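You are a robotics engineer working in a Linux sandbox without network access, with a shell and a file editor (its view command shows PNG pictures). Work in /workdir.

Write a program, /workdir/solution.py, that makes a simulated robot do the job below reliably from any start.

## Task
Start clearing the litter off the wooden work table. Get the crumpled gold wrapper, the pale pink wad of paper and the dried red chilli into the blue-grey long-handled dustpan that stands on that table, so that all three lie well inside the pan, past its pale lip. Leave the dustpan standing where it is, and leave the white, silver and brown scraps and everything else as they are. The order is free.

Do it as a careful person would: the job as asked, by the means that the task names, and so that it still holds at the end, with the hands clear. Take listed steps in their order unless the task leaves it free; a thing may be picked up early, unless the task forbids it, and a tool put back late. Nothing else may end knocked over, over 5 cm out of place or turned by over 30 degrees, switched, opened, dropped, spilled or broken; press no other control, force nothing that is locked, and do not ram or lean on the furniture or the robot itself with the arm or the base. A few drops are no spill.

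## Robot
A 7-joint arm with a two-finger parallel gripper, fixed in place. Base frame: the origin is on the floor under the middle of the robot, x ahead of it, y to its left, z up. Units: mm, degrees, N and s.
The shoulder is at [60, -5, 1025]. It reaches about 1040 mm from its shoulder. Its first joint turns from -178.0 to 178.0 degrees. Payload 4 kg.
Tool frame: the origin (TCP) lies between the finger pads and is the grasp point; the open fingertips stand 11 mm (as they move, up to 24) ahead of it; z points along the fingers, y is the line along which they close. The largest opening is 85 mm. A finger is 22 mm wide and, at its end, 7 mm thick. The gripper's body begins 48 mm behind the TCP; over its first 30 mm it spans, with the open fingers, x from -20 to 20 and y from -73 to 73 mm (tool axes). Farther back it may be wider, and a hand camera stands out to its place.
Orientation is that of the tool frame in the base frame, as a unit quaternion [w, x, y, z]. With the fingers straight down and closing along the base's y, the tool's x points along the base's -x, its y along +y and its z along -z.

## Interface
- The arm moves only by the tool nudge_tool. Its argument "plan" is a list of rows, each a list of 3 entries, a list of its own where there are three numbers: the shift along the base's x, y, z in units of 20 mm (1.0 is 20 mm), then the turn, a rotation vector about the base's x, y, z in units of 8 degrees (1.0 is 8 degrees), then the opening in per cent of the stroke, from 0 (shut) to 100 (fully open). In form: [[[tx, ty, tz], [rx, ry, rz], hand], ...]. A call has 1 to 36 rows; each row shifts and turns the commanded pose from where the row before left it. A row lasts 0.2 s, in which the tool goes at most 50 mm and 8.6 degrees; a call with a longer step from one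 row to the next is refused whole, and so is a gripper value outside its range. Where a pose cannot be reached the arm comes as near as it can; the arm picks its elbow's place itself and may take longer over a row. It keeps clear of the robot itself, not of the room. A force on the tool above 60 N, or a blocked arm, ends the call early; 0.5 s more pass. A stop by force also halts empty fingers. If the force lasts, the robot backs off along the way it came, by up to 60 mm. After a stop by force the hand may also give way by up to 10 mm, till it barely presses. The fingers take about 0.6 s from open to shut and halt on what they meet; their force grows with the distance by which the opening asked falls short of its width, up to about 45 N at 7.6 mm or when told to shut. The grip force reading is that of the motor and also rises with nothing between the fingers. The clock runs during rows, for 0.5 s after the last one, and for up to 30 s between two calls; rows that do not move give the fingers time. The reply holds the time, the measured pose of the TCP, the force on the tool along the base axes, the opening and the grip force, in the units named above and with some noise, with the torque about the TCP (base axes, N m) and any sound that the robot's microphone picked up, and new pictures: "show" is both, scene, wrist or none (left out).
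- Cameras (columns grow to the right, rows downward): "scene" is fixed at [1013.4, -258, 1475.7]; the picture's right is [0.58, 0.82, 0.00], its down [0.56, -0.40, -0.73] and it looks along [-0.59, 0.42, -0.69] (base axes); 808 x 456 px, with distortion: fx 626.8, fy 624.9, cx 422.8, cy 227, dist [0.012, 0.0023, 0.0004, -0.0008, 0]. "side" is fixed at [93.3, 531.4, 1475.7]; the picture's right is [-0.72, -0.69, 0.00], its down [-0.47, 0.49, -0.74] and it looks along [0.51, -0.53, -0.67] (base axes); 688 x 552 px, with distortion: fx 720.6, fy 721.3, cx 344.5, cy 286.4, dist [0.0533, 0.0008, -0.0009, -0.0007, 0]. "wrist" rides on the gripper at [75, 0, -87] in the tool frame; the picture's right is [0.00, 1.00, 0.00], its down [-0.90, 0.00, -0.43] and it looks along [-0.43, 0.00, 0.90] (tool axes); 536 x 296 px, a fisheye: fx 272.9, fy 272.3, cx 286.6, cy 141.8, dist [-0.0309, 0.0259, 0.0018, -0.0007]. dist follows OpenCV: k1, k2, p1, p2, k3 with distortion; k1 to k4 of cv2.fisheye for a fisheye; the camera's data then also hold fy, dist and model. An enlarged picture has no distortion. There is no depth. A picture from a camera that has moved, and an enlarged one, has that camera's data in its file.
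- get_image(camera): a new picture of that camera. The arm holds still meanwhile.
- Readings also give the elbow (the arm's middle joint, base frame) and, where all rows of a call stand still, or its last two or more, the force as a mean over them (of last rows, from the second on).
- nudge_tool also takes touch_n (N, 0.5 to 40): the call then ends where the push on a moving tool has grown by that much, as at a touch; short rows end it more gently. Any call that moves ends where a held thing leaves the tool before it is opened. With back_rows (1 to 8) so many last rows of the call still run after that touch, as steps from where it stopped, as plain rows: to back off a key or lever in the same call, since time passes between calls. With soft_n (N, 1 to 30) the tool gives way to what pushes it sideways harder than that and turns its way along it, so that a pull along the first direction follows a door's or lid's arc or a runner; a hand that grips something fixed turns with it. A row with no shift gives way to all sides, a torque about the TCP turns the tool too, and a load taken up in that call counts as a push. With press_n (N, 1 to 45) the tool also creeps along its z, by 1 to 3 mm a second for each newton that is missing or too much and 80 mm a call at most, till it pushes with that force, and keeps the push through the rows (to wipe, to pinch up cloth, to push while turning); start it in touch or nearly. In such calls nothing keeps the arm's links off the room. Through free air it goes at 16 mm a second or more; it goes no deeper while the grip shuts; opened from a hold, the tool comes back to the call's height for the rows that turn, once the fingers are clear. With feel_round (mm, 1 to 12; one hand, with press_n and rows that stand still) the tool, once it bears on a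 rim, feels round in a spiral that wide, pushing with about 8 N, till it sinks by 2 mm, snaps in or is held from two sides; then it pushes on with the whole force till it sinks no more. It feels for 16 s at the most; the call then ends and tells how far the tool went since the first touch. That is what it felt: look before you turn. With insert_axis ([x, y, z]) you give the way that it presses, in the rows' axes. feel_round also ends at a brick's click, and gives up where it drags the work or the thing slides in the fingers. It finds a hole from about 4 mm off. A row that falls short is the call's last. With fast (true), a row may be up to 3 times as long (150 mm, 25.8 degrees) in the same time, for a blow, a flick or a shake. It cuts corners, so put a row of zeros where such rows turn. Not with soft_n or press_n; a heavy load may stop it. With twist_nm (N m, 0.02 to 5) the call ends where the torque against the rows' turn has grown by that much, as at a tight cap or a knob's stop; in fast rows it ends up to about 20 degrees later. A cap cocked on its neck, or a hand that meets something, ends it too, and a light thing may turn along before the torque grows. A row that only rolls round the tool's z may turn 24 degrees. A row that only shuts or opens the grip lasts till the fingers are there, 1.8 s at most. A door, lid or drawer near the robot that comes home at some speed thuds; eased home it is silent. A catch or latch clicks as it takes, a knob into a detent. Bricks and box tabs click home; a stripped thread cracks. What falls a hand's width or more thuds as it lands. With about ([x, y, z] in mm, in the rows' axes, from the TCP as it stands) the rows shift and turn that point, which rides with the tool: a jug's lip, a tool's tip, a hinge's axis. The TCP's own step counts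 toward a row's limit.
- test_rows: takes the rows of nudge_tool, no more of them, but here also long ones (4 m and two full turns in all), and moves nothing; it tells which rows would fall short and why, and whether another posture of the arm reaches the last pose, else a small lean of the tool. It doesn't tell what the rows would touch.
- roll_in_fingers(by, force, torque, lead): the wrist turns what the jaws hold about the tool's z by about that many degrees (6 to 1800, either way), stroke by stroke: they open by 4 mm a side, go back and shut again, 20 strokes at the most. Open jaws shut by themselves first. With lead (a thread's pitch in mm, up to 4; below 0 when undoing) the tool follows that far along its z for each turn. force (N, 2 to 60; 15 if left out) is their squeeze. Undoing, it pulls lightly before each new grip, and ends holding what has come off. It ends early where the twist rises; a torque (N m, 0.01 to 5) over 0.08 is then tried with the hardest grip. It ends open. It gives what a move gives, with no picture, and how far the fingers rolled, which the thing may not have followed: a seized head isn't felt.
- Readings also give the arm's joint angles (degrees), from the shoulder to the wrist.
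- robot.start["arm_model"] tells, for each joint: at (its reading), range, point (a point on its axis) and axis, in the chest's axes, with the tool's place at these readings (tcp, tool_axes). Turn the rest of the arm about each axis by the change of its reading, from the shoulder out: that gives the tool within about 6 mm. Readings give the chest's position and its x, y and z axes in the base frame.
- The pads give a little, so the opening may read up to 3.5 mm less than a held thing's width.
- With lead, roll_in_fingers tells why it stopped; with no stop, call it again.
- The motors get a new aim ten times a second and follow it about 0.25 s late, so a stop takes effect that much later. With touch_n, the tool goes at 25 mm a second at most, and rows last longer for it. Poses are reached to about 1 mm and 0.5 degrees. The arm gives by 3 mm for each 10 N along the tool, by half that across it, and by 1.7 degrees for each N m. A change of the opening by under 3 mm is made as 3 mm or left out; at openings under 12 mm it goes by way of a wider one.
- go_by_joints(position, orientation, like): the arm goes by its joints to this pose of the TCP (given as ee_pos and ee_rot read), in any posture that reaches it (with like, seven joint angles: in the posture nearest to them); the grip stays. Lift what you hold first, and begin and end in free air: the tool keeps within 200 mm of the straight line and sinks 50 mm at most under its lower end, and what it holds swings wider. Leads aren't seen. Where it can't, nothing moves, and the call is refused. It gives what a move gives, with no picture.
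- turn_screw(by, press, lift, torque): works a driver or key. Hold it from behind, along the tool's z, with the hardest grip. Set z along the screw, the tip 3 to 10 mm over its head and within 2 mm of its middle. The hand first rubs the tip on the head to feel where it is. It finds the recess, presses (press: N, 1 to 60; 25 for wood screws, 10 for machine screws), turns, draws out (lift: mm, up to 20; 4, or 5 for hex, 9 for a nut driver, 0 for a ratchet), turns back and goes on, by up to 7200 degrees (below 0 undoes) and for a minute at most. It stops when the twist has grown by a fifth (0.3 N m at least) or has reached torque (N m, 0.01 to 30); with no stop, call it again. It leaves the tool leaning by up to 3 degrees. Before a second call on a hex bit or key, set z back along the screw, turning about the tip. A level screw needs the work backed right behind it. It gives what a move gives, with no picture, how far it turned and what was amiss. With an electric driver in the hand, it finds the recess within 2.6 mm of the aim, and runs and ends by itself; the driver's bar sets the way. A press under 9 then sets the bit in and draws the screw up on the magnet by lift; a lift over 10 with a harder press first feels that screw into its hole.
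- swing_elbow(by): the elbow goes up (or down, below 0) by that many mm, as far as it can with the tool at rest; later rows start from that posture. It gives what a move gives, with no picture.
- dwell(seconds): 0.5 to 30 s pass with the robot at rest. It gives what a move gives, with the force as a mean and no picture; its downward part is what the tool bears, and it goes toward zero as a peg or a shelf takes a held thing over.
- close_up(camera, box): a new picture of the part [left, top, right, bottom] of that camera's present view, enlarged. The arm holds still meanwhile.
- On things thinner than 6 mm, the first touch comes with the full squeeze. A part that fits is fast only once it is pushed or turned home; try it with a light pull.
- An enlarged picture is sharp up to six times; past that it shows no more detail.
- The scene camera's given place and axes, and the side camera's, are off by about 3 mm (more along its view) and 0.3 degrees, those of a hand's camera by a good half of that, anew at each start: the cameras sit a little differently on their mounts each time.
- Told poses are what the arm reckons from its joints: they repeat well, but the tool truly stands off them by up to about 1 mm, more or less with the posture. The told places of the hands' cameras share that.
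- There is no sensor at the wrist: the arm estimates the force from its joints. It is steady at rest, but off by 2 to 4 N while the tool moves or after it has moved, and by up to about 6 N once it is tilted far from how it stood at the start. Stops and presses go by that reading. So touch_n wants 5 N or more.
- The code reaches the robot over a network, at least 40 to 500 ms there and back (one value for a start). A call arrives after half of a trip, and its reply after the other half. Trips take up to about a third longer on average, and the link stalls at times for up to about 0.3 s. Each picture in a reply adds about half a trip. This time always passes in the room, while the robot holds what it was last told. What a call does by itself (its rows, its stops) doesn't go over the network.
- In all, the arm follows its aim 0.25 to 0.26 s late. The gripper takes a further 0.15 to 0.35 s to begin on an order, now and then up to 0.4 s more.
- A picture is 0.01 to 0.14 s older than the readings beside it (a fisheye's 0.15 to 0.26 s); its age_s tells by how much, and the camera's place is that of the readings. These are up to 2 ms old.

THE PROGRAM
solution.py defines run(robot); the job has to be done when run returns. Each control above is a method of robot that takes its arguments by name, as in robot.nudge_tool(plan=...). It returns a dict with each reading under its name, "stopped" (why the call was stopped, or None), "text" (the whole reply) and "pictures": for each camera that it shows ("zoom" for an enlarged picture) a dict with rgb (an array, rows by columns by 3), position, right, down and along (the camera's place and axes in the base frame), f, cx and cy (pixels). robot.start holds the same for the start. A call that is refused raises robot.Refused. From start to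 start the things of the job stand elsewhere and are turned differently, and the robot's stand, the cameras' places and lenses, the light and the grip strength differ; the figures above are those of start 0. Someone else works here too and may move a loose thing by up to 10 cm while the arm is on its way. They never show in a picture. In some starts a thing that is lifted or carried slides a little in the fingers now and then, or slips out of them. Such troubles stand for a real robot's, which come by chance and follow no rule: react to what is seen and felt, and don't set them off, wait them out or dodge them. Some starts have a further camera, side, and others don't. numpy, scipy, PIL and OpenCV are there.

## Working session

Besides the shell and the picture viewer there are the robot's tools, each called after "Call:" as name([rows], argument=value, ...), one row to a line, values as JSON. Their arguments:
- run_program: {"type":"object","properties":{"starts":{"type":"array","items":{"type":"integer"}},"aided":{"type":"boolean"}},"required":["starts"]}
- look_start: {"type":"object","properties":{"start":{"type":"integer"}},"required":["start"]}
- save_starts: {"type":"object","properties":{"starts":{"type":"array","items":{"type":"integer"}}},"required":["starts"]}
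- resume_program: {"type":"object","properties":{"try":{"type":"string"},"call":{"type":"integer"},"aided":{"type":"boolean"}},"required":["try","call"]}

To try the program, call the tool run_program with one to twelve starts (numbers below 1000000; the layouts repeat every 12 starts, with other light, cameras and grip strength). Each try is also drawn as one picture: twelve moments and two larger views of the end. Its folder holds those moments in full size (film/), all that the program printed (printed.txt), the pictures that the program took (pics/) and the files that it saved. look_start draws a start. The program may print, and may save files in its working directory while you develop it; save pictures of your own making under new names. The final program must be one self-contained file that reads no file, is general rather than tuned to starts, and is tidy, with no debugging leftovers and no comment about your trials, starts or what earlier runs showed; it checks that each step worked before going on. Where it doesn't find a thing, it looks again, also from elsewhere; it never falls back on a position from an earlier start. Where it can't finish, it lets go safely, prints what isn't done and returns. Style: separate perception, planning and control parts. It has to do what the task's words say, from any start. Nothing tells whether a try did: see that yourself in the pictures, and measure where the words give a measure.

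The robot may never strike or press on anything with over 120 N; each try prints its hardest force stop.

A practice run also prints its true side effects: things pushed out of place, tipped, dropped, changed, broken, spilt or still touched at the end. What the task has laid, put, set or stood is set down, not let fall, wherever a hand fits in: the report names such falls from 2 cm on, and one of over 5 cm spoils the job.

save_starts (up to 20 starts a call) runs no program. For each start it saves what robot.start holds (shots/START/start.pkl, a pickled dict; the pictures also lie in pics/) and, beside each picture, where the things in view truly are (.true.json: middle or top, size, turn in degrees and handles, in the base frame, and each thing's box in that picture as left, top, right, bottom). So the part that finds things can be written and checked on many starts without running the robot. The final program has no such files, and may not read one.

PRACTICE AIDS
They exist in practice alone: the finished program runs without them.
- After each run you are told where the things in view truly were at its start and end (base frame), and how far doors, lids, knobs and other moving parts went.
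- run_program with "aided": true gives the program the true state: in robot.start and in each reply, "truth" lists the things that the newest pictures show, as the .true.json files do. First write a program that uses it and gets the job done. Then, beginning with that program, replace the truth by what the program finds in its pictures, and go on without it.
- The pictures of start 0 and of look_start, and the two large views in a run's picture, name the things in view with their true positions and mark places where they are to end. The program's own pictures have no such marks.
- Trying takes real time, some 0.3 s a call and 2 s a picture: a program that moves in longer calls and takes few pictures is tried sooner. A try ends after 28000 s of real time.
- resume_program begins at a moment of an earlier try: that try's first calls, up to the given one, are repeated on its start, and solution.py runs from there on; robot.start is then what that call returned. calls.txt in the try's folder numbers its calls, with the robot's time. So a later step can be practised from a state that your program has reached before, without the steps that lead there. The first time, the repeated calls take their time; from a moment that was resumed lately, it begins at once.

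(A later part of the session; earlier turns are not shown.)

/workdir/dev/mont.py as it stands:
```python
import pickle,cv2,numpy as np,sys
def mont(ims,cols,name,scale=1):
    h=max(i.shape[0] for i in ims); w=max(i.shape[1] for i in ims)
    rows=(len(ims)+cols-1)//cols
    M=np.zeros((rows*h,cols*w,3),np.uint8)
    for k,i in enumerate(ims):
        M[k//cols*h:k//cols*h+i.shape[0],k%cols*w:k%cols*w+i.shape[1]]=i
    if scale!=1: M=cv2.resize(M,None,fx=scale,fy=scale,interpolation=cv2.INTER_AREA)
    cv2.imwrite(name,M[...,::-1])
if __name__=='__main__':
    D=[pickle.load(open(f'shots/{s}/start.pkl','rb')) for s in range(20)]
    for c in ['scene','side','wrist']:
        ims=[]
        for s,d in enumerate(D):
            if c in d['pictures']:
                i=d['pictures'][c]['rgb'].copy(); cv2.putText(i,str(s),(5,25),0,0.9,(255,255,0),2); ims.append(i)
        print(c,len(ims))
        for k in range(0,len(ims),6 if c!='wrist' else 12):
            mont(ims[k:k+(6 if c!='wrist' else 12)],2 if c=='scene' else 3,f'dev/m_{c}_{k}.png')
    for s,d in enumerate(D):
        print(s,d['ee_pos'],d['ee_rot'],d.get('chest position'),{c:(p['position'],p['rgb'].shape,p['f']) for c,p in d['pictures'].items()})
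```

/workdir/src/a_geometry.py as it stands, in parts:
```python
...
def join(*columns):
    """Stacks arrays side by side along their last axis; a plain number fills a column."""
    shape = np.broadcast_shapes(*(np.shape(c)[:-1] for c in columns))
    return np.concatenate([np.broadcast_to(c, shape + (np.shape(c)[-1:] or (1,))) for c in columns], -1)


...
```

```bash
cd /workdir; cat src/c_planning.py
```

```text
# ======================================================================================
# Planning
# ======================================================================================

HOVER = 75          # the hand looks at a piece from this far back along the fingers
APPROACH = 45       # the last straight stretch into the pan
RELEASE = 18        # the fingers open by this much to let go
CARRY_HEIGHT = 42   # just clears the scraps on the table
BIG_HEIGHT = 330    # big things on the table are taken to be this tall
LEANS = np.array([lean for lean in grid(np.arange(-30, 31, 5), np.arange(-30, 31, 5)) if norm(lean) < 33])


def ramp(value, free, scale, limit=np.inf):
    """A cost that is 0 up to free, 1 at free + scale, and infinite past the limit."""
    return np.where(value > limit, np.inf, (excess(value, free) / scale) ** 2)


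class World:
    """What the arm has to keep clear of: the pan's walls and handle, and big things on the table."""

    def __init__(self, arm, pan, table_map):
        self.arm, self.pan, self.area = arm, pan, table_map.area
        self.handle = pan.handle()
        self.within_table = self.area.distance(~table_map.top(pan))
        self.big = [(pan.table + BIG_HEIGHT, self.area.distance(table_map.big_things(pan)) - 20)]
        rim = pan.rim()
        self.walls = []
        for top in pan.table + np.arange(25, 130, 12):
            mask = np.zeros(self.within_table.shape, np.uint8)
            for ball in rim[rim[:, 2] + rim[:, 3] > top - 12]:
                row, column = self.area.index(ball)
                cv2.circle(mask, (int(column), int(row)), int(round(ball[3] / self.area.cell)), 1, -1)
            self.walls.append((top, self.area.distance(mask > 0)))

    def lift(self, balls, margin, layers):
        """How far each set of balls must rise to clear these layers of obstacles by the margin."""
        index, reach = self.area.index(balls), balls[..., 3] + margin
        needed = np.zeros(balls.shape[:-2])
        for top, distance in layers:
            overlap = reach ** 2 - excess(distance[index]) ** 2
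            rise = np.where(overlap > 0, top + np.sqrt(excess(overlap)) - balls[..., 2], 0)
            needed = np.maximum(needed, rise.max(-1))
        return needed

    def handle_gap(self, balls):
        x, y, radius = (np.interp(balls[..., 2], self.handle[:, 2], self.handle[:, i]) for i in (0, 1, 3))
        return (np.hypot(balls[..., 0] - x, balls[..., 1] - y) - radius - balls[..., 3]).min(-1)

    def arm_cost(self, poses, headroom=0):
        """How awkward the poses are for the arm's links, which may have to rise by the headroom."""
        wrists = wrist_of(poses)
        elbows = self.arm.upright_elbow(wrists)
        span = norm(wrists - self.arm.shoulder)
        stretch = np.maximum(span, norm(wrists + UP * headroom - self.arm.shoulder))
        outward = np.sum((elbows - self.arm.shoulder)[..., :2] * direction(self.arm.facing(poses)), -1)
        gap = self.handle_gap(self.arm.link_balls(elbows, wrists))
        return (ramp(stretch, 690, 18, 724) + ramp(-span, -300, 25, -258) + ramp(-outward, -90, 30, -35)
                + ramp(-gap, -55, 14, -20))

    def hand_cost(self, poses, body):
        """How awkward the poses are for the last joint, and how near the hand comes to things."""
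        balls = from_tool(poses, body)
        near_walls = sum(weight * (self.lift(balls, margin, self.walls) > 0)
                         for margin, weight in ((24, 0.7), (16, 2), (10, 6), (5, 1000)))
        return (ramp(abs(poses[..., 3] - self.arm.facing(poses)), 100, 30, 152)
                + ramp(-self.handle_gap(balls), -40, 12, -12) + np.where(near_walls < 1000, near_walls, np.inf)
                + 25 * (self.lift(balls, 10, self.big) > 0))


def turn_cost(poses, state):
    return abs(poses[..., 3] - state.pose[3]) / 200


def best_first(poses, costs, count):
    """The cheapest feasible poses, skipping any that is much like a cheaper one."""
    chosen = []
    for i in np.argsort(costs)[:400]:
        if np.isfinite(costs[i]) and len(chosen) < count and all(
                norm((poses[i] - poses[j]) * (1, 1, 1, 0.7, 3, 3)) > 25 for j in chosen):
            chosen.append(i)
    return chosen


# ----- grasps -----

@dataclass(frozen=True)
class Grasp:
    pose: np.ndarray
    opening: float      # of the fingers on the way down
    width: float        # of the piece between them
    cost: float


def closing_fingertips(opening, width):
    """All the places that the fingertips pass while they shut on a piece of about this width."""
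    return np.concatenate([fingertips(w) for w in np.linspace(max(width - 10, 0), opening, 3)])


def plan_grasps(world, state, sighting, neighbours):
    """Ways to take a piece across its narrow side with the fingertips at the table, the best first."""
    kind, ground = sighting.kind, world.pan.ground(sighting.centre)
    facing = bearing(sighting.centre - world.arm.shoulder)
    others = cKDTree(neighbours[:, :2]) if len(neighbours) else None
    options = []
    for turn in np.arange(-180, 180, 10):
        askew = abs(wrap(2 * turn)) / 2
        if kind is CHILLI and askew > 30:
            continue
        heading = facing + wrap(sighting.axis + turn - facing)
        along, across = ((sighting.cells - sighting.centre[:2]) @ direction([heading, heading + 90]).T).T
        between = abs(along) < 16
        low, high = np.percentile(across[between] if between.any() else across, [0.5, 99.5])
        width = high - low
        opening = min(width + 24, STROKE)
        middle = sighting.centre + join(direction(heading + 90) * (low + high) / 2, 0)
        poses = join(middle, heading, LEANS)
        tips = closing_fingertips(opening, width)
        poses = backed_off(poses, ((ground - lowest(from_tool(poses, tips))) / np.cos(np.radians(norm(LEANS))))[:, None])
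        upper_tip = from_tool(poses, fingertips(width)).reshape(-1, 2, 4, 4)[..., 2].min(-1).max(-1) - ground
        costs = (world.arm_cost(poses, HOVER) + world.hand_cost(poses, hand_balls(opening)) + turn_cost(poses, state)
                 + ramp(norm(LEANS), 0, 10) + ramp(upper_tip, 2, kind.height / 5) + width / 10 + ramp(width, 55, 8)
                 + ramp(askew, 0, 8 if kind is CHILLI else 90))
        if others is not None:
            gaps = others.query(from_tool(poses, tips)[..., :2])[0].min(-1)
            costs = costs + ramp(-gaps, -14, 5)
        options += [Grasp(pose, opening, width, cost) for pose, cost in zip(poses, costs)]
    chosen = best_first(np.array([g.pose for g in options]), np.array([g.cost for g in options]), 4)
    return [options[i] for i in chosen]


# ----- places in the pan -----

def plan_drops(world, state, load, width, lying, to_come):
    """Poses that set the load down deep in the pan, beside what lies there, with room for what is to come."""
    pan = world.pan
    spots = pan.to_base(grid(np.arange(-72, 73, 12), np.arange(-48, 49, 12), [pan.FLOOR + 20]))
    leaning = join(spots[:, None], 0, LEANS[None])
    arm_costs = world.arm_cost(leaning, 70) + ramp(norm(LEANS), 0, 14)
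    easiest = np.argsort(arm_costs, 1)[:, :5]
    rows = np.arange(len(spots))[:, None]
    poses, costs = leaning[rows, easiest].reshape(-1, 6), arm_costs[rows, easiest].ravel()
    poses, costs = poses[np.isfinite(costs)], costs[np.isfinite(costs)]
    turns = np.arange(-150, 151, 15)
    facing = bearing(np.array([pan.x, pan.y]) - world.arm.shoulder[:2])
    poses = (poses[:, None] + np.multiply.outer(facing + turns, [0, 0, 0, 1, 0, 0])).reshape(-1, 6)
    costs = np.repeat(costs, len(turns))

    floor = pan.table + pan.FLOOR
    poses = raised(poses, floor - lowest(from_tool(poses, np.r_[load, fingertips(width)])))
    piece = from_tool(poses, load)
    fall = (piece[..., 2] - piece[..., 3]).mean(-1) - floor
    costs = costs + ramp(-pan.depth_inside(piece), -32, 10, -10) + ramp(fall, 2, 5) + turn_cost(poses, state)
    opened = hand_balls(min(width + RELEASE, STROKE))
    if len(lying):
        low_parts = np.r_[load, opened[opened[:, 2] > -15]]
        costs += np.minimum(ramp(-ball_gaps(from_tool(poses, low_parts), lying).min(-1), -14, 5), 30)
    keep = np.argsort(costs)[:2500]
    poses, costs, piece = poses[keep], costs[keep], piece[keep]
    body = np.r_[load, opened]
    costs += np.maximum(world.hand_cost(poses, body), world.hand_cost(backed_off(poses, APPROACH), body))

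    keep = np.argsort(costs)[:400]
    poses, costs, piece = poses[keep], costs[keep], piece[keep]
    spot_costs = np.minimum(arm_costs.min(1), 30) + ramp(-pan.depth_inside(join(spots[:, None], 28)), -32, 10)
    costs += [room_cost(spots, spot_costs, np.r_[lying, balls], to_come) for balls in piece]
    return poses[best_first(poses, costs, 6)]


def room_cost(spots, spot_costs, lying, count):
    """The cost of the best spots that are left for so many more pieces."""
    if count == 0:
        return 0.0
    costs = spot_costs + ramp(-ball_gaps(join(spots, 28), lying), -14, 6)
    if count == 1:
        return costs.min()
    return (costs[:, None] + costs + ramp(-norm(spots[:, None] - spots), -70, 6)).min()


# ----- places to look from -----

def plan_looks(world, state, mount, points):
    """Poses from which the hand's camera sees these points, from high and steeply, the best first."""
    steps = np.arange(-300, 301, 60)
    offsets = grid(steps, steps, [170, 240], np.arange(-135, 136, 30))
    places = offsets + (*points.mean(0)[:2], world.pan.table, 0)
    places[:, 3] += bearing(places - join(world.arm.shoulder, 0))
    leans = np.r_[[[0, 0]], 18 * direction(np.arange(0, 360, 60))]
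    poses = join(places[:, None], leans[None]).reshape(-1, 6)
    eyes = from_tool(poses, join(mount["position"][None], 0))[:, 0, :3]
    rays = points.mean(0) - eyes
    costs = (world.arm_cost(poses) + ramp(np.degrees(np.arccos(-rays[:, 2] / norm(rays))), 10, 15, 55)
             + ramp(norm(poses[:, 4:]), 0, 25) + 2 * turn_cost(poses, state)
             + norm(poses[:, :3] - state.pose[:3]) / 300)
    poses, costs, eyes = (values[np.isfinite(costs)] for values in (poses, costs, eyes))
    body = hand_balls(STROKE)
    balls = np.concatenate([from_tool(poses, body), world.arm.link_balls(
        world.arm.upright_elbow(wrist_of(poses)), wrist_of(poses))], 1)
    in_tool = (points - poses[:, None, :3]) @ tool_axes(poses)
    seen = project(mount, in_tool)[2] & ~hidden(mount["position"], in_tool, body + (0, 0, 0, 3))
    costs += world.hand_cost(poses, body) + ramp(-world.handle_gap(balls), -90, 20) + 40 * (1 - seen.mean(1))
    keep = np.argsort(costs)[:60]
    screens = np.r_[world.pan.walls(), world.handle]
    costs = costs[keep] + [20 * hidden(eye, points, screens).mean() for eye in eyes[keep]]
    return poses[keep][best_first(poses[keep], costs, 5)]


# ----- routes -----

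def spread(corners, count):
    """So many evenly spaced points along a line of corners, and its length."""
    stations = np.r_[0, np.cumsum(norm(np.diff(corners, axis=0)) + 1e-6)]
    wanted = np.linspace(0, stations[-1], count)
    return np.stack([np.interp(wanted, stations, column) for column in corners.T], -1), stations[-1]


def sweep(start, goal, vias, pace, count):
    """Poses along a level line through the via points; a pace under 1 turns the hand early."""
    places, length = spread(np.array([start[:2], *vias, goal[:2]]), count)
    share = np.linspace(0, 1, count)[:, None]
    turned = np.clip(share / pace if pace < 1 else 1 - (1 - share) * pace, 0, 1)
    return join(places, start[2] + share * (goal[2] - start[2]), start[3:] + turned * (goal[3:] - start[3:])), length


def clear_of_obstacles(world, paths, lengths, body, height):
    """The paths, raised no more than is needed to pass over the scraps, the walls and big things."""
    balls = from_tool(paths, body)
    over_table = excess(world.pan.table + height - lowest(balls))
    lifts = np.maximum(over_table, world.lift(balls, 14, world.walls + world.big))
    stations = np.linspace(0, 1, paths.shape[1]) * np.asarray(lengths)[:, None]
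    apart = excess(abs(stations[:, :, None] - stations[:, None, :]), 12)
    heights = ((paths[..., 2] + lifts)[:, None, :] - apart).max(-1)
    return raised(paths, np.where(lifts.max(1, keepdims=True) > 0, heights - paths[..., 2], 0))


def is_safe(world, state, path, body):
    """Follows the path with the arm's model: no joint comes to its end and no link near the handle."""
    arm = world.arm
    joints, elbows = arm.track(state.joints, path)
    room = np.minimum(joints - arm.limits[:, 0], arm.limits[:, 1] - joints)
    gaps = world.handle_gap(np.concatenate([from_tool(path, body), arm.link_balls(elbows, wrist_of(path))], 1))
    missed = norm(arm.forward(joints[-1])[0] - path[-1, :3])
    return bool(np.all(room >= np.minimum(room[0] - 1, 3)) and gaps.min() >= min(gaps[0] - 2, 14) and missed < 3)


def densified(corners, step=12):
    """The path with poses at most a step apart, a degree counting as 3 mm."""
    legs = [np.linspace(a, b, int(norm((b - a) * (1, 1, 1, 3, 3, 3)) / step) + 2)[1:]
            for a, b in zip(corners, corners[1:])]
    return np.concatenate([corners[:1], *legs])


def plan_route(world, state, goal, opening, load=(), onward=None):
    """A path to the goal that goes round the handle and over the rest; a load stays low over the table.

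    With onward, the straight move from the goal on to that pose must be possible too.
    """
    body = np.array([*hand_balls(max(opening, state.opening)), *hand_balls(min(opening, state.opening))[:4], *load])
    height = CARRY_HEIGHT if len(load) else CARRY_HEIGHT + 15
    ring = np.concatenate([world.handle[0, :2] + radius * direction(world.pan.yaw + np.arange(0, 360, 30))
                           for radius in (200, 310)])
    out = norm(ring - world.arm.shoulder[:2])
    ring = ring[(out > 300) & (out < 800) & (world.within_table[world.area.index(ring)] > 30)]
    tiers = ([()], [(), *zip(ring)], list(permutations(ring, 2)))
    for tier, good_enough in zip(tiers, (1.0, 25.0, np.inf)):
        ways = [(vias, pace) for vias in tier for pace in (1, 0.5, 2)]
        if not ways:
            continue
        paths, lengths = (np.array(v) for v in zip(*(sweep(state.pose, goal, *way, 28) for way in ways)))
        lifted = clear_of_obstacles(world, paths, lengths, body, height)
        balls = from_tool(lifted, body)
        awkward = np.minimum(world.arm_cost(lifted) + ramp(-world.handle_gap(balls), -50, 12), 60)
        too_high = excess(lifted[..., 2] - paths[..., 2], height + 10).mean(1) * lengths
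        costs = (excess(awkward.max(1) - awkward[:, [0, -1]].max(1)) + too_high / (2500 if len(load) else 15000)
                 + (lengths - norm(goal[:2] - state.pose[:2])) / 150 + [0.1 * (pace != 1) for _, pace in ways])
        for i in np.argsort(costs)[:6]:
            if costs[i] < good_enough:
                path, length = sweep(state.pose, goal, *ways[i], 90)
                path = clear_of_obstacles(world, path[None], [length], body, height)[0]
                path = np.array([state.pose, *path, goal])
                if is_safe(world, state, densified(path if onward is None else np.r_[path, [onward]]), body):
                    return path
    return None
```

```bash
cd /workdir; cat src/d_control.py
```

```text
# ======================================================================================
# Control
# ======================================================================================

TOUCH = 7           # N; the push that counts as a touch
EMPTY = 4           # shut fingers that are closer than this hold nothing
WELL_INSIDE = 8     # a piece counts as in the pan when all of it lies this far within the floor
ATTEMPTS = 7        # for each piece


class Setback(Exception):
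    """A step didn't work; the job looks again and makes a new attempt."""


class Driver:
    """Moves the arm and takes the pictures."""

    def __init__(self, robot):
        self.robot = robot
        self.arm = Arm(robot.start)
        self.state = State.read(robot.start, self.arm)
        self.opening = self.state.opening
        self.fixed_cameras = [name for name in robot.start["pictures"] if name != "wrist"]
        wrist, axes = robot.start["pictures"]["wrist"], tool_axes(self.state.pose)
        self.mount = dict(wrist, position=(wrist["position"] - self.state.pose[:3]) @ axes,
                          **{name: wrist[name] @ axes for name in ("right", "down", "along")})

    def view(self, camera, reply=None):
        reply = reply or self.robot.get_image(camera=camera)
        return View(reply["pictures"][camera], self.state.balls(self.arm))

    def send(self, poses, **options):
        """Goes through these poses, a row to each. Tells why the arm stopped early, if it did."""
        for first in range(0, len(poses), 36):
            chunk = np.array([self.state.pose, *poses[first:first + 36]])
            turns = Rotation.from_matrix(tool_axes(chunk))
            turns = (turns[1:] * turns[:-1].inv()).as_rotvec(degrees=True)
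            hand = float(np.clip(100 * self.opening / STROKE, 0, 100))
            rows = [[(shift / 20).tolist(), (turn / 8).tolist(), hand]
                    for shift, turn in zip(np.diff(chunk[:, :3], axis=0), turns)]
            reply = self.robot.nudge_tool(plan=rows, **options)
            self.state = State.read(reply, self.arm)
            if reply["stopped"]:
                return reply["stopped"]
        return None

    def follow(self, path, step=30, opening=None):
        """Follows a path with a gentle start and stop, at up to so many mm to a row."""
        self.opening = self.opening if opening is None else opening
        path = np.array([self.state.pose, *path])
        change = np.diff(path, axis=0)
        rows = np.maximum(norm(change[:, :3]) / step, (abs(change[:, 3]) + norm(change[:, 4:])) / 7.0)
        stations = np.r_[0, np.cumsum(rows + 1e-9)]
        count = int(np.ceil(stations[-1])) + 2
        speeds = np.minimum(1, (np.minimum(np.arange(count), np.arange(count)[::-1]) + 1) / 3)
        wanted = np.cumsum(speeds) / speeds.sum() * stations[-1]
        poses = np.stack([np.interp(wanted, stations, column) for column in path.T], -1)
        stopped = self.send([*poses, poses[-1]])
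        if stopped or norm(self.state.pose[:3] - path[-1, :3]) > 8:
            raise Setback(f"the arm didn't get there: {stopped or 'it fell short'}")

    def feel_for(self, pose, beyond):
        """Goes on along the fingers to the pose and beyond, slowly at the end. Tells whether it touched."""
        distance = norm(pose[:3] - self.state.pose[:3])
        backs = np.r_[np.arange(distance - 5, 9, -5), np.arange(min(8, distance), -beyond, -1.6)]
        return self.send([backed_off(pose, back) for back in backs], touch_n=TOUCH) is not None

    def grip(self, opening):
        self.opening = opening
        self.send([self.state.pose] * 2)

    def back_off(self, distance):
        self.follow([backed_off(self.state.pose, distance)], step=18)

    @property
    def holding(self):
        return self.opening == 0 and self.state.opening > EMPTY

    def unfold(self):
        """Turns the shoulder the right way round, where the arm stands with it bent over backwards."""
        for rise, inward in ((20, 0), (60, 60), (0, 100)):
            if self.state.joints[1] > 0 and abs(self.state.joints[2]) < 100:
                return
            facing = float(self.arm.facing(self.state.pose))
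            twist = float(np.clip(self.state.joints[6], -60, 60))
            pose = np.r_[self.state.pose[:3] + join(-inward * direction(facing), rise), facing + twist, 0, 0]
            x, y, z, w = Rotation.from_matrix(tool_axes(pose)).as_quat()
            try:
                reply = self.robot.go_by_joints(position=pose[:3].tolist(), orientation=[w, x, y, z],
                                                like=[facing, 20, 0, 90, 0, 70, twist])
            except self.robot.Refused:
                continue
            self.state = State.read(reply, self.arm)


class Job:
    """Finds each piece, takes it, sets it down in the pan, and checks the pan at the end."""

    def __init__(self, robot):
        self.driver = Driver(robot)
        self.arm = self.driver.arm
        self.views = {name: self.driver.view(name, robot.start) for name in robot.start["pictures"]}
        self.table_map = TableMap()
        self.pan = None
        self.pan_as_seen = {}   # where each fixed camera last saw the pan
        self.in_pan = {}        # the balls of each piece that lies well inside it
        self.doubted = []       # kinds and places at which a close look showed nothing
        self.attempts = dict.fromkeys(LITTER, 0)
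        self.table_doubt = 7    # a touch farther than this above the table is a touch on something else

    @property
    def world(self):
        return World(self.arm, self.pan, self.table_map)

    def run(self):
        """Does the job and gives what isn't done."""
        self.find_pan()
        self.driver.unfold()
        self.inspect_pan()
        while True:
            for kind in iter(self.next_piece, None):
                self.attempts[kind] += 1
                try:
                    self.pick_and_place(kind)
                except Setback as setback:
                    print(f"{kind.name}: {setback}")
                    self.let_go()
            self.inspect_pan()
            if self.next_piece() is None:
                return [kind for kind in LITTER if kind not in self.in_pan]
            for kind in LITTER:
                self.attempts[kind] += kind not in self.in_pan and 0

    def next_piece(self):
        left = [kind for kind in LITTER if kind not in self.in_pan and self.attempts[kind] < ATTEMPTS]
        return min(left, key=self.attempts.get, default=None)

    # ----- looking -----

    def look(self, camera):
        view = self.views[camera] = self.driver.view(camera)
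        if self.pan:
            self.table_map.add(view, self.pan)
        return view

    def find_pan(self):
        """Finds the pan and the table's height, looking from other places if need be."""
        start = self.driver.state.pose
        facing = self.arm.facing(start)
        for swing, twist in ((None, None), (0, 90), (-35, 0), (35, -90), (70, 0), (-70, 0)):
            if swing is not None:
                self.driver.unfold()
                place = self.arm.shoulder[:2] + 360 * direction(facing + swing)
                self.driver.follow([np.r_[place, start[2] + 40, facing + swing + twist, 0, 0]])
                for camera in self.views:
                    self.look(camera)
            self.pan = find_pan([self.views[name] for name in (*self.driver.fixed_cameras, "wrist")])
            if self.pan:
                for view in self.views.values():
                    self.table_map.add(view, self.pan)
                return
        raise Setback("the dustpan wasn't found")

    def look_over(self, points):
        """Takes a picture of these points with the hand's camera."""
        world = self.world
        self.travel(world, plan_looks(world, self.driver.state, self.driver.mount, points), STROKE)
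        return self.look("wrist")

    def inspect_pan(self):
        """Measures the pan's place from close by, and sees which pieces lie well inside it."""
        floor = np.r_[grid(np.arange(-90, 91, 30), np.arange(-75, 76, 30), [10]), grid([-150, 0, 150], [-145, -110], [0])]
        view = self.look_over(self.pan.to_base(floor))
        pan, match = fit_pan(view, self.pan, free_height=not any(self.attempts.values()))
        if match > PAN_MATCH:
            self.pan = pan
        print("DBG pan", pan, match)
        self.in_pan = {}
        for kind in LITTER:
            for sighting in find_litter(view, kind, self.pan, Patch(self.pan.x, self.pan.y, 170, 1.5))[:1]:
                print("DBG inpan", kind.name, self.pan.local(sighting.centre), sighting.quality, self.pan.depth_inside(sighting.balls))
                if sighting.quality > 0.4 and self.pan.depth_inside(sighting.balls) > WELL_INSIDE:
                    self.in_pan[kind] = sighting.balls

    def track_pan(self):
        """Checks with a fixed camera that the pan still stands where it did. Tells whether it has moved."""
        for camera in self.driver.fixed_cameras:
            view = self.look(camera)
            pan, match = fit_pan(view, self.pan)
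            if 0 < match < PAN_MATCH:
                pan = find_pan([view], self.pan.table)
            elif match == 0:
                pan = None
            if pan is None:
                continue
            before = self.pan_as_seen.get(camera)
            moved = pan.distance_to(before) > 12 if before else pan.distance_to(self.pan) > 35
            print("DBG track", camera, pan, match, moved)
            if moved:
                self.in_pan = {kind: pan.to_base(join(self.pan.local(balls), balls[:, 2:] - (self.pan.table, 0)))
                               for kind, balls in self.in_pan.items()}
                self.pan, self.pan_as_seen = pan, {}
            self.pan_as_seen.setdefault(camera, pan)
            return moved
        return False

    def candidates(self, kind, views):
        """Sightings on the table and within reach, as pairs of merit and sighting, the best first."""
        area = self.table_map.area
        off_table = area.distance(self.table_map.top(self.pan))
        found = [sighting for view in views for sighting in find_litter(view, kind, self.pan, workspace(2.5))
                 if off_table[area.index(sighting.centre)] < 40 and norm(sighting.centre - self.arm.shoulder) < 960]

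        def merit(sighting):
            support = sum(other.quality for other in found if norm(other.centre - sighting.centre) < 30)
            doubts = sum(k is kind and norm(place - sighting.centre) < 30 for k, place in self.doubted)
            return (0.7 * sighting.quality + 0.3 * support) * 0.5 ** doubts

        return sorted(((merit(sighting), sighting) for sighting in found), key=lambda pair: -pair[0])

    def locate(self, kind):
        """Finds a piece with the fixed cameras, else by going over the table with the hand's camera."""
        self.track_pan()
        found = self.candidates(kind, [self.views[name] for name in self.driver.fixed_cameras[:1]])
        if found and found[0][0] > 0.7:
            return found[0][1]
        found = self.candidates(kind, [self.look(name) for name in self.views])
        for place in self.search_places():
            if found and found[0][0] > 0.45:
                break
            try:
                self.look_over(place + grid([-110, 0, 110], [-110, 0, 110], [0]))
            except Setback:
                continue
            views = [self.views["wrist"], *(self.look(name) for name in self.driver.fixed_cameras)]
            found = sorted(found + self.candidates(kind, views), key=lambda pair: -pair[0])
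        if not found:
            self.attempts[kind] += 2
            raise Setback("it is nowhere to be seen")
        return found[0][1]

    def search_places(self):
        """Places that cover the table within reach, in an order that starts near the hand."""
        places = join(grid(np.arange(-200, 1000, 200), np.arange(-900, 901, 200)), self.pan.table)
        area = self.table_map.area
        places = places[(area.distance(self.table_map.top(self.pan))[area.index(places)] < 60)
                        & (norm(places - self.arm.shoulder) < 900)]
        return places[np.argsort(norm(places - self.driver.state.pose[:3]))]

    # ----- moving -----

    def travel(self, world, goals, opening, load=(), back=0):
        """Goes to the first of these poses that has a safe route, stopping so far back. Gives its index."""
        for i, goal in enumerate(goals):
            path = plan_route(world, self.driver.state, backed_off(goal, back), opening, load, goal)
            if path is not None:
                print("DBG travel", i, np.round(goal), "maxz", path[:, 2].max().round())
                if len(load):
                    self.driver.follow(path, step=20)
                else:
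                    self.driver.follow(path, opening=opening)
                return i
        raise Setback("there is no safe way there")

    def pick_and_place(self, kind):
        sighting, grasp = self.line_up(self.locate(kind))
        if grasp is None:
            self.in_pan[kind] = sighting.balls
            return
        load = self.pick(sighting, grasp)
        self.in_pan[kind] = self.place(kind, load)

    def line_up(self, sighting):
        """Hovers over a piece until two looks agree on where it lies. No grasp if it is in the pan already."""
        kind, neighbours, settled = sighting.kind, np.zeros((0, 4)), False
        for look in range(6):
            world = self.world
            grasps = plan_grasps(world, self.driver.state, sighting, neighbours)
            grasp = grasps[self.travel(world, [g.pose for g in grasps],
                                       grasps[0].opening if look and grasps else STROKE, back=HOVER)]
            view = self.look("wrist")
            found = find_litter(view, kind, self.pan, Patch(*sighting.centre[:2], 180, 1.2))
            if not found:
                self.doubted.append((kind, sighting.centre))
                raise Setback("it isn't where it was seen")
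            shift = norm(found[0].centre - sighting.centre)
            turn = abs(wrap(2 * (found[0].axis - sighting.axis))) / 2
            sighting, neighbours = found[0], find_neighbours(view, found[0], self.pan)
            print("DBG look", kind.name, sighting.centre.round(1), round(sighting.axis), round(sighting.quality, 2), "shift", round(shift, 1), round(turn), "w", round(grasp.width), "cost", round(grasp.cost, 1), len(neighbours))
            if self.pan.depth_inside(sighting.balls) > WELL_INSIDE:
                return sighting, None
            if look and shift < 4 and (turn < 10 or kind is not CHILLI):
                return sighting, grasp
        raise Setback("the looks at it don't agree")

    def pick(self, sighting, grasp):
        """Feels for the table beside the piece, shuts the fingers just above it, and gives the load."""
        driver = self.driver
        if abs(driver.opening - grasp.opening) > 3:
            driver.grip(grasp.opening)
        ground = self.pan.ground(sighting.centre)
        touched = driver.feel_for(grasp.pose, 22)
        felt = lowest(from_tool(driver.state.pose, fingertips(driver.state.opening)))
        print("DBG felt", felt, touched, driver.state.pose.round(1))
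        if not touched or felt > ground + self.table_doubt:
            self.table_doubt += 2
            raise Setback("the fingers didn't come down on the table beside it")
        tips = from_tool(driver.state.pose, closing_fingertips(driver.state.opening, grasp.width))
        driver.back_off(felt - lowest(tips) + 0.5 + sighting.kind.height / 12)
        driver.grip(0)
        print("DBG grip", driver.state.opening, driver.state.pose.round(1))
        if not driver.holding:
            raise Setback("the fingers shut on nothing")
        self.pan = replace(self.pan, table=self.pan.table + felt - ground)
        self.table_doubt = 5
        return to_tool(driver.state.pose, sighting.balls + (0, 0, felt - ground, 0))

    def place(self, kind, load):
        """Carries the load into the pan, lowers it till it touches and lets go. Gives where it lies."""
        driver = self.driver
        driver.follow([raised(driver.state.pose, CARRY_HEIGHT)], step=12)
        self.look("wrist")
        self.track_pan()
        for _ in range(3):
            if not driver.holding:
                raise Setback("it slipped out of the fingers")
            world, width = self.world, driver.state.opening
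            lying = np.reshape([ball for balls in self.in_pan.values() for ball in balls], (-1, 4))
            drops = plan_drops(world, driver.state, load, width, lying, len(LITTER) - len(self.in_pan) - 1)
            drop = drops[self.travel(world, drops, width, load, back=APPROACH)]
            self.look("wrist")
            if self.track_pan() or not driver.holding:
                continue
            driver.feel_for(drop, 10)
            print("DBG drop", self.pan.local(drop).round(), (driver.state.pose - drop).round(1), driver.state.opening, driver.state.joints)
            if driver.holding and driver.state.pose[2] < drop[2] + 20:
                balls = from_tool(driver.state.pose, load)
                self.release()
                return balls
            driver.back_off(norm(backed_off(drop, APPROACH)[:3] - driver.state.pose[:3]))
        raise Setback("it couldn't be set down in the pan")

    def release(self):
        """Opens the fingers a little without pressing them on the ground, and draws them back."""
        driver = self.driver
        opening = min(driver.state.opening + RELEASE, STROKE)
        shut, opened = (lowest(from_tool(driver.state.pose, fingertips(w))) for w in (driver.state.opening, opening))
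        driver.back_off(excess(shut - opened) + 1)
        driver.grip(opening)
        driver.back_off(APPROACH)

    def let_go(self):
        """Sets down whatever the hand holds, right where it is, and lifts the hand off the table."""
        driver = self.driver
        try:
            height = lowest(from_tool(driver.state.pose, fingertips(driver.state.opening))) - self.pan.table
            if driver.holding:
                driver.feel_for(backed_off(driver.state.pose, -height), 10)
                self.release()
            elif height < CARRY_HEIGHT:
                driver.grip(max(driver.opening, 30))
                driver.back_off(CARRY_HEIGHT + 15 - height)
        except Setback as setback:
            print(f"while letting go: {setback}")


def run(robot):
    job = Job(robot)
    try:
        missing = job.run()
    except (Setback, robot.Refused) as trouble:
        print(f"Stopped: {trouble}")
        if job.pan:
            job.let_go()
        missing = [kind for kind in LITTER if kind not in job.in_pan]
    if missing:
        print("Not in the dustpan: " + ", ".join(kind.name for kind in missing))
    else:
        print("All three pieces lie well inside the dustpan.")
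```

```bash
cd /workdir; cut -c1-200 runs/007_start0/printed.txt | head -70; ls runs/007_start0/pics | head -100 | tr '\n' ' '; ls runs/007_start0/pics | wc -l
```

```text
DBG travel 0 [ 626.  249. 1028.  -21.    0.    0.] maxz 1030.0
DBG pan Pan(x=np.float64(639.225331817518), y=np.float64(324.6416161729884), table=np.float64(778.4522995195238), yaw=np.float64(314.71011434300493)) 0.7891153159409056
DBG track scene Pan(x=np.float64(638.1782081583532), y=np.float64(319.49413043172603), table=np.float64(788.3531368945771), yaw=np.float64(314.7738433464921)) 0.8305222078709811 False
DBG travel 0 [463. 130. 812.  46.   0.   0.] maxz 1028.0
DBG look dried red chilli [467.2 138.2 794.4] 46 0.97 shift 9.5 0 w 16 cost 1.9 238
DBG travel 0 [466. 139. 812.  46.   0.   0.] maxz 888.0
DBG look dried red chilli [466.2 137.1 794.4] 46 1.0 shift 1.4 1 w 12 cost 1.4 147
DBG felt 780.094597499511 True [ 4.666e+02  1.390e+02  8.027e+02  4.550e+01 -0.000e+00 -3.000e-01]
DBG grip 13.6 [ 4.666e+02  1.391e+02  8.052e+02  4.550e+01 -1.000e-01 -3.000e-01]
DBG track scene Pan(x=np.float64(632.4254591022993), y=np.float64(326.5286538686548), table=np.float64(780.0945974995109), yaw=np.float64(315.1990268070646)) 0.9408497380691676 False
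DBG travel 0 [621. 320. 808.  89.  -5.   0.] maxz 853.0
DBG track scene Pan(x=np.float64(644.0679702647462), y=np.float64(315.0768615184109), table=np.float64(780.0945974995109), yaw=np.float64(315.3468153809962)) 0.8499061350406983 False
DBG drop [-12. -12.] [-0.5  0.5 -0.3 -0.  -0.3 -0.2] 13.6 [ 21.7  56.9 -20.9  63.1  23.5  59.2  44.4]
DBG track scene Pan(x=np.float64(642.0111670303168), y=np.float64(316.9284520377489), table=np.float64(780.0945974995109), yaw=np.float64(315.3783598823446)) 0.8739478840399443 False
DBG travel 0 [511. 110. 803.  68.   0.   0.] maxz 878.0
DBG look gold wrapper [512.  115.7 792.1] 69 0.98 shift 6.3 9 w 46 cost 4.7 151
DBG travel 0 [514. 114. 804.  59.   0.   0.] maxz 879.0
DBG look gold wrapper [513.8 114.9 792.1] 72 0.98 shift 1.9 3 w 34 cost 3.5 114
DBG felt 780.3493970164049 True [ 5.148e+02  1.148e+02  7.992e+02  5.920e+01 -1.000e-01 -1.000e-01]
DBG grip 33.1 [ 5.146e+02  1.147e+02  8.073e+02  5.920e+01 -1.000e-01 -1.000e-01]
DBG track scene Pan(x=np.float64(633.2392953691117), y=np.float64(325.94957277521826), table=np.float64(780.3493970164047), yaw=np.float64(315.13794489777223)) 0.9331335894877191 False
DBG travel 0 [680. 295. 811. 119.  -5.  -5.] maxz 856.0
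DBG drop [48. 12.] [-0.3 -0.2  0.9 -0.1 -0.   0.1] 29.9 [ 13.3  62.4 -29.6  53.1  26.8  63.2  81. ]
DBG travel 0 [661.   5. 804. -13.   0.   0.] maxz 892.0
DBG look pink wad [668.1  -1.6 793.3] 136 0.76 shift 9.9 31 w 27 cost 3.3 123
DBG travel 0 [669.  -1. 803. -34.   0.   0.] maxz 879.0
DBG look pink wad [665.5   5.8 793.3] 167 0.86 shift 7.8 31 w 40 cost 4.1 12
DBG travel 0 [665.   5. 804. -13.   0.   0.] maxz 879.0
DBG look pink wad [668.2  -1.5 793.3] 134 0.78 shift 7.8 33 w 30 cost 3.1 85
DBG travel 0 [669.  -1. 803. -26.   0.   0.] maxz 879.0
DBG look pink wad [666.2   2.3 793.3] 145 0.86 shift 4.3 11 w 42 cost 4.7 43
DBG travel 0 [665.   1. 804. -35.   0.   0.] maxz 879.0
DBG look pink wad [664.9   4.9 793.3] 167 0.91 shift 2.9 22 w 36 cost 3.6 13
DBG felt 780.3780627706602 True [ 6.654e+02  9.000e-01  7.987e+02 -3.570e+01  3.000e-01 -2.000e-01]
DBG grip 24.4 [ 6.658e+02  1.300e+00  8.074e+02 -3.570e+01  2.000e-01 -2.000e-01]
DBG track scene Pan(x=np.float64(634.1157982831995), y=np.float64(325.089721031399), table=np.float64(780.3780627706603), yaw=np.float64(315.11330871309565)) 0.9337624161714537 False
DBG travel 0 [578. 328. 810. -31.   0.   0.] maxz 855.0
DBG track scene Pan(x=np.float64(637.0850411494348), y=np.float64(321.9448417802264), table=np.float64(780.3780627706603), yaw=np.float64(315.5256067102999)) 0.8990546492695355 False
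DBG drop [-48. -36.] [-0.4 -0.5 -3.9 -0.2 -0.1 -0.1] 19.1 [ 34.5  53.7   4.9  66.4  -4.6  59.8 -60.5]
DBG travel 0 [ 626.  249. 1020.  -21.    0.    0.] maxz 1020.0
DBG pan Pan(x=np.float64(639.433912513854), y=np.float64(324.57758792966547), table=np.float64(780.3780627706603), yaw=np.float64(314.65260598216327)) 0.7825985672533927
DBG inpan dried red chilli [ -7.71159878 -10.24818487] 0.7442937510546921 31.86666182582328
DBG inpan gold wrapper [69.75074535 12.02478398] 0.9891913320136942 15.218268935803039
DBG track scene Pan(x=np.float64(636.3075687278268), y=np.float64(323.0085685856944), table=np.float64(780.3780627706603), yaw=np.float64(314.71774908277587)) 0.8005031074436416 False
DBG travel 0 [ 540.  360. 1020.   -8.  -18.    0.] maxz 1021.0
DBG travel 0 [571. 332. 807. -25.   0.   0.] maxz 1020.0
pink wad: it isn't where it was seen
DBG track scene Pan(x=np.float64(637.8542476492311), y=np.float64(320.56054632112233), table=np.float64(780.3780627706603), yaw=np.float64(315.4952546042419)) 0.8928841902923281 False
DBG travel 0 [ 540.  360. 1020.   -8.  -18.    0.] maxz 1020.0
DBG travel 0 [571. 332. 807. -26.   0.   0.] maxz 1020.0
pink wad: it isn't where it was seen
DBG track scene Pan(x=np.float64(636.979532346165), y=np.float64(322.02933073993626), table=np.float64(780.3780627706603), yaw=np.float64(315.46276964262614)) 0.8917634309453881 False
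DBG travel 0 [ 540.  360. 1020.   -8.  -18.    0.] maxz 1020.0
DBG travel 0 [ 5.40e+02  5.00e+02  1.02e+03  1.00e+00 -1.80e+01  0.00e+00] maxz 1021.0
DBG travel 0 [ 400.  300. 1020.   26.  -18.    0.] maxz 1020.0
DBG travel 0 [ 740.  240. 1020.    4.  -18.    0.] maxz 1020.0
DBG travel 0 [ 600.  100. 1020.   -5.   -9.  -16.] maxz 1020.0
DBG travel 0 [340. 500. 950.  76.  -9. -16.] maxz 1021.0
DBG travel 0 [ 400.  160. 1020.   70.    0.    0.] maxz 1020.0
DBG travel 0 [ 740.  160. 1020.   88.  -18.    0.] maxz 1020.0
DBG travel 0 [ 260.  360. 1020.  106.    0.    0.] maxz 1020.0
DBG travel 0 [ 280.  640. 1020.   86.   -9.  -16.] maxz 1020.0
DBG travel 0 [ 200.  560. 1020.   91.    0.    0.] maxz 1020.0
DBG travel 0 [ 540.  -40. 1020.   70.    0.    0.] maxz 1021.0
DBG travel 0 [ 740.  -40. 1020.   42.  -18.    0.] maxz 1020.0
DBG travel 0 [ 740. -240. 1020.   26.  -18.    0.] maxz 1021.0
DBG travel 0 [570. 330. 807. -23.   0.   0.] maxz 1020.0
pink wad: it isn't where it was seen
DBG track scene Pan(x=np.float64(636.2335185801037), y=np.float64(322.6063934064008), table=np.float64(780.3780627706603), yaw=np.float64(315.4431026325262)) 0.8901799208980927 False
DBG travel 0 [ 540.  360. 1020.   -8.  -18.    0.] maxz 1020.0
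000_scene.json 000_scene.png 000_side.json 000_side.png 000_wrist.json 000_wrist.png 003_wrist.json 003_wrist.png 004_scene.json 004_scene.png 006_wrist.json 006_wrist.png 009_wrist.json 009_wrist.png 016_wrist.json 016_wrist.png 017_scene.json 017_scene.png 019_wrist.json 019_wrist.png 021_scene.json 021_scene.png 027_scene.json 027_scene.png 029_wrist.json 029_wrist.png 032_wrist.json 032_wrist.png 039_wrist.json 039_wrist.png 040_scene.json 040_scene.png 042_wrist.json 042_wrist.png 044_scene.json 044_scene.png 045_side.json 045_side.png 052_scene.json 052_scene.png 053_side.json 053_side.png 056_wrist.json 056_wrist.png 058_wrist.json 058_wrist.png 061_wrist.json 061_wrist.png 063_wrist.json 063_wrist.png 066_wrist.json 066_wrist.png 073_wrist.json 073_wrist.png 074_scene.json 074_scene.png 076_wrist.json 076_wrist.png 078_scene.json 078_scene.png 086_wrist.json 086_wrist.png 087_scene.json 087_scene.png 088_scene.json 088_scene.png 089_wrist.json 089_wrist.png 090_side.json 090_side.png 092_wrist.json 092_wrist.png 093_scene.json 093_scene.png 094_side.json 094_side.png 096_wrist.json 096_wrist.png 097_scene.json 097_scene.png 098_scene.json 098_scene.png 099_wrist.json 099_wrist.png 100_side.json 100_side.png 102_wrist.json 102_wrist.png 103_scene.json 103_scene.png 104_side.json 104_side.png 106_wrist.json 106_wrist.png 107_scene.json 107_scene.png 108_scene.json 108_scene.png 109_wrist.json 109_wrist.png 460
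```

View /workdir/runs/007_start0/film.png

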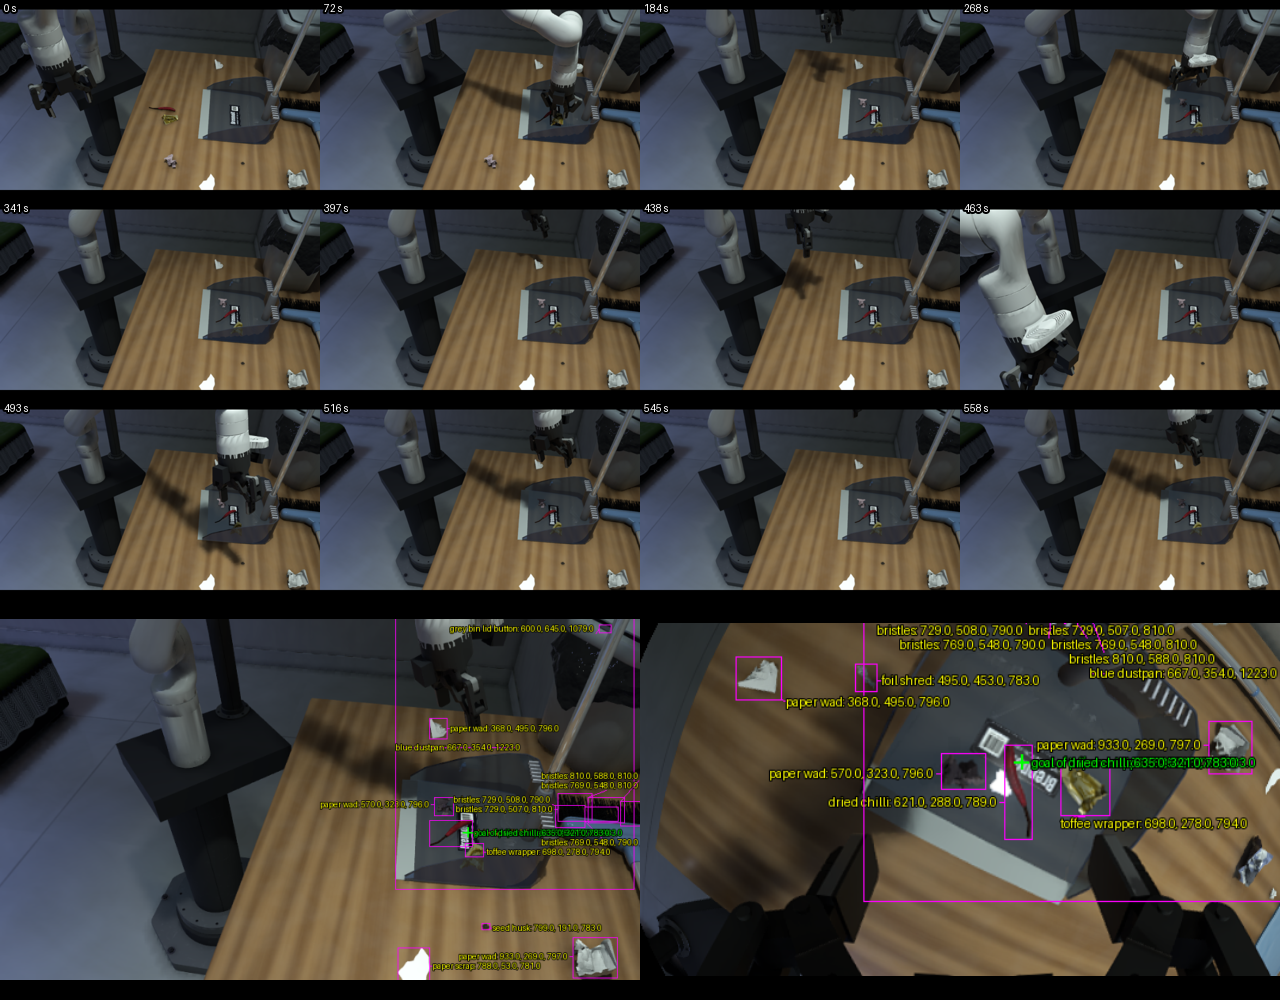

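```bash
cd /workdir; cat dev/common.py; cat dev/build.sh; cat > dev/m.py <<'EOF'
import sys, cv2, numpy as np
# usage: m.py out cols scale files...
out, cols, scale = sys.argv[1], int(sys.argv[2]), float(sys.argv[3])
ims=[]
for f in sys.argv[4:]:
    im=cv2.imread(f); im=cv2.resize(im,None,fx=scale,fy=scale,interpolation=cv2.INTER_CUBIC)
    cv2.putText(im,'/'.join(f.split('/')[-3::2]),(4,14),0,0.45,(0,255,255),1); ims.append(im)
H=max(i.shape[0] for i in ims); W=max(i.shape[1] for i in ims)
rows=(len(ims)+cols-1)//cols
M=np.zeros((H*rows,W*cols,3),np.uint8)
for k,i in enumerate(ims):
    M[k//cols*H:k//cols*H+i.shape[0],k%cols*W:k%cols*W+i.shape[1]]=i
cv2.imwrite(out,M)
EOF
P=runs/007_start0/pics; python3 dev/m.py /tmp/a.png 3 1 $P/003_wrist.png $P/058_wrist.png $P/061_wrist.png $P/066_wrist.png $P/073_wrist.png $P/076_wrist.png $P/086_wrist.png $P/092_wrist.png $P/096_wrist.png
```

```text
import pickle,json,glob,cv2,numpy as np,os,sys
sys.path.insert(0,'/workdir'); sys.path.insert(0,'/workdir/dev')
from mont import mont
def load(s):
    d=pickle.load(open(f'/workdir/shots/{s}/start.pkl','rb'))
    T={}
    for f in sorted(glob.glob(f'/workdir/shots/{s}/pics/*.true.json')):
        for t in json.load(open(f))['things']:
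            n=t['name']
            if n=='blue dustpan' and 'top' in t: n='pan'
            if n=='paper wad' and t['size'][2]>27: n='white wad'
            T[n]=t
    return d,T
def project(p,P):
    P=np.asarray(P,float); d=P-p['position']
    X=d@p['right'];Y=d@p['down'];Z=d@p['along']
    k=p.get('dist'); m=p.get('model')
    if m=='fisheye':
        r=np.hypot(X,Y)+1e-9; th=np.arctan2(r,Z); t2=th*th
        s=th*(1+t2*(k[0]+t2*(k[1]+t2*(k[2]+t2*k[3]))))/r
        x=X*s;y=Y*s
    else:
        Z=np.maximum(Z,1e-3);x=X/Z;y=Y/Z
        if k is not None:
            r2=x*x+y*y; g=1+r2*(k[0]+r2*(k[1]+r2*k[4]))
            x,y=x*g+2*k[2]*x*y+k[3]*(r2+2*x*x),y*g+k[2]*(r2+2*y*y)+2*k[3]*x*y
    return np.stack([p['f']*x+p['cx'],p.get('fy',p['f'])*y+p['cy']],-1)
def ortho(p,c,yaw,z,w,h,res):
    a=np.radians(yaw); ex=np.array([np.cos(a),np.sin(a),0]); ey=np.array([-np.sin(a),np.cos(a),0])
    u=(np.arange(int(w/res))+.5)*res-w/2; v=h/2-(np.arange(int(h/res))+.5)*res
    U,V=np.meshgrid(u,v)
    P=np.array([c[0],c[1],z])+U[...,None]*ex+V[...,None]*ey
    q=project(p,P).astype(np.float32)
    return cv2.remap(p['rgb'],q[...,0],q[...,1],cv2.INTER_CUBIC)
#!/bin/sh
cd /workdir; cat src/*.py > solution.py
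```

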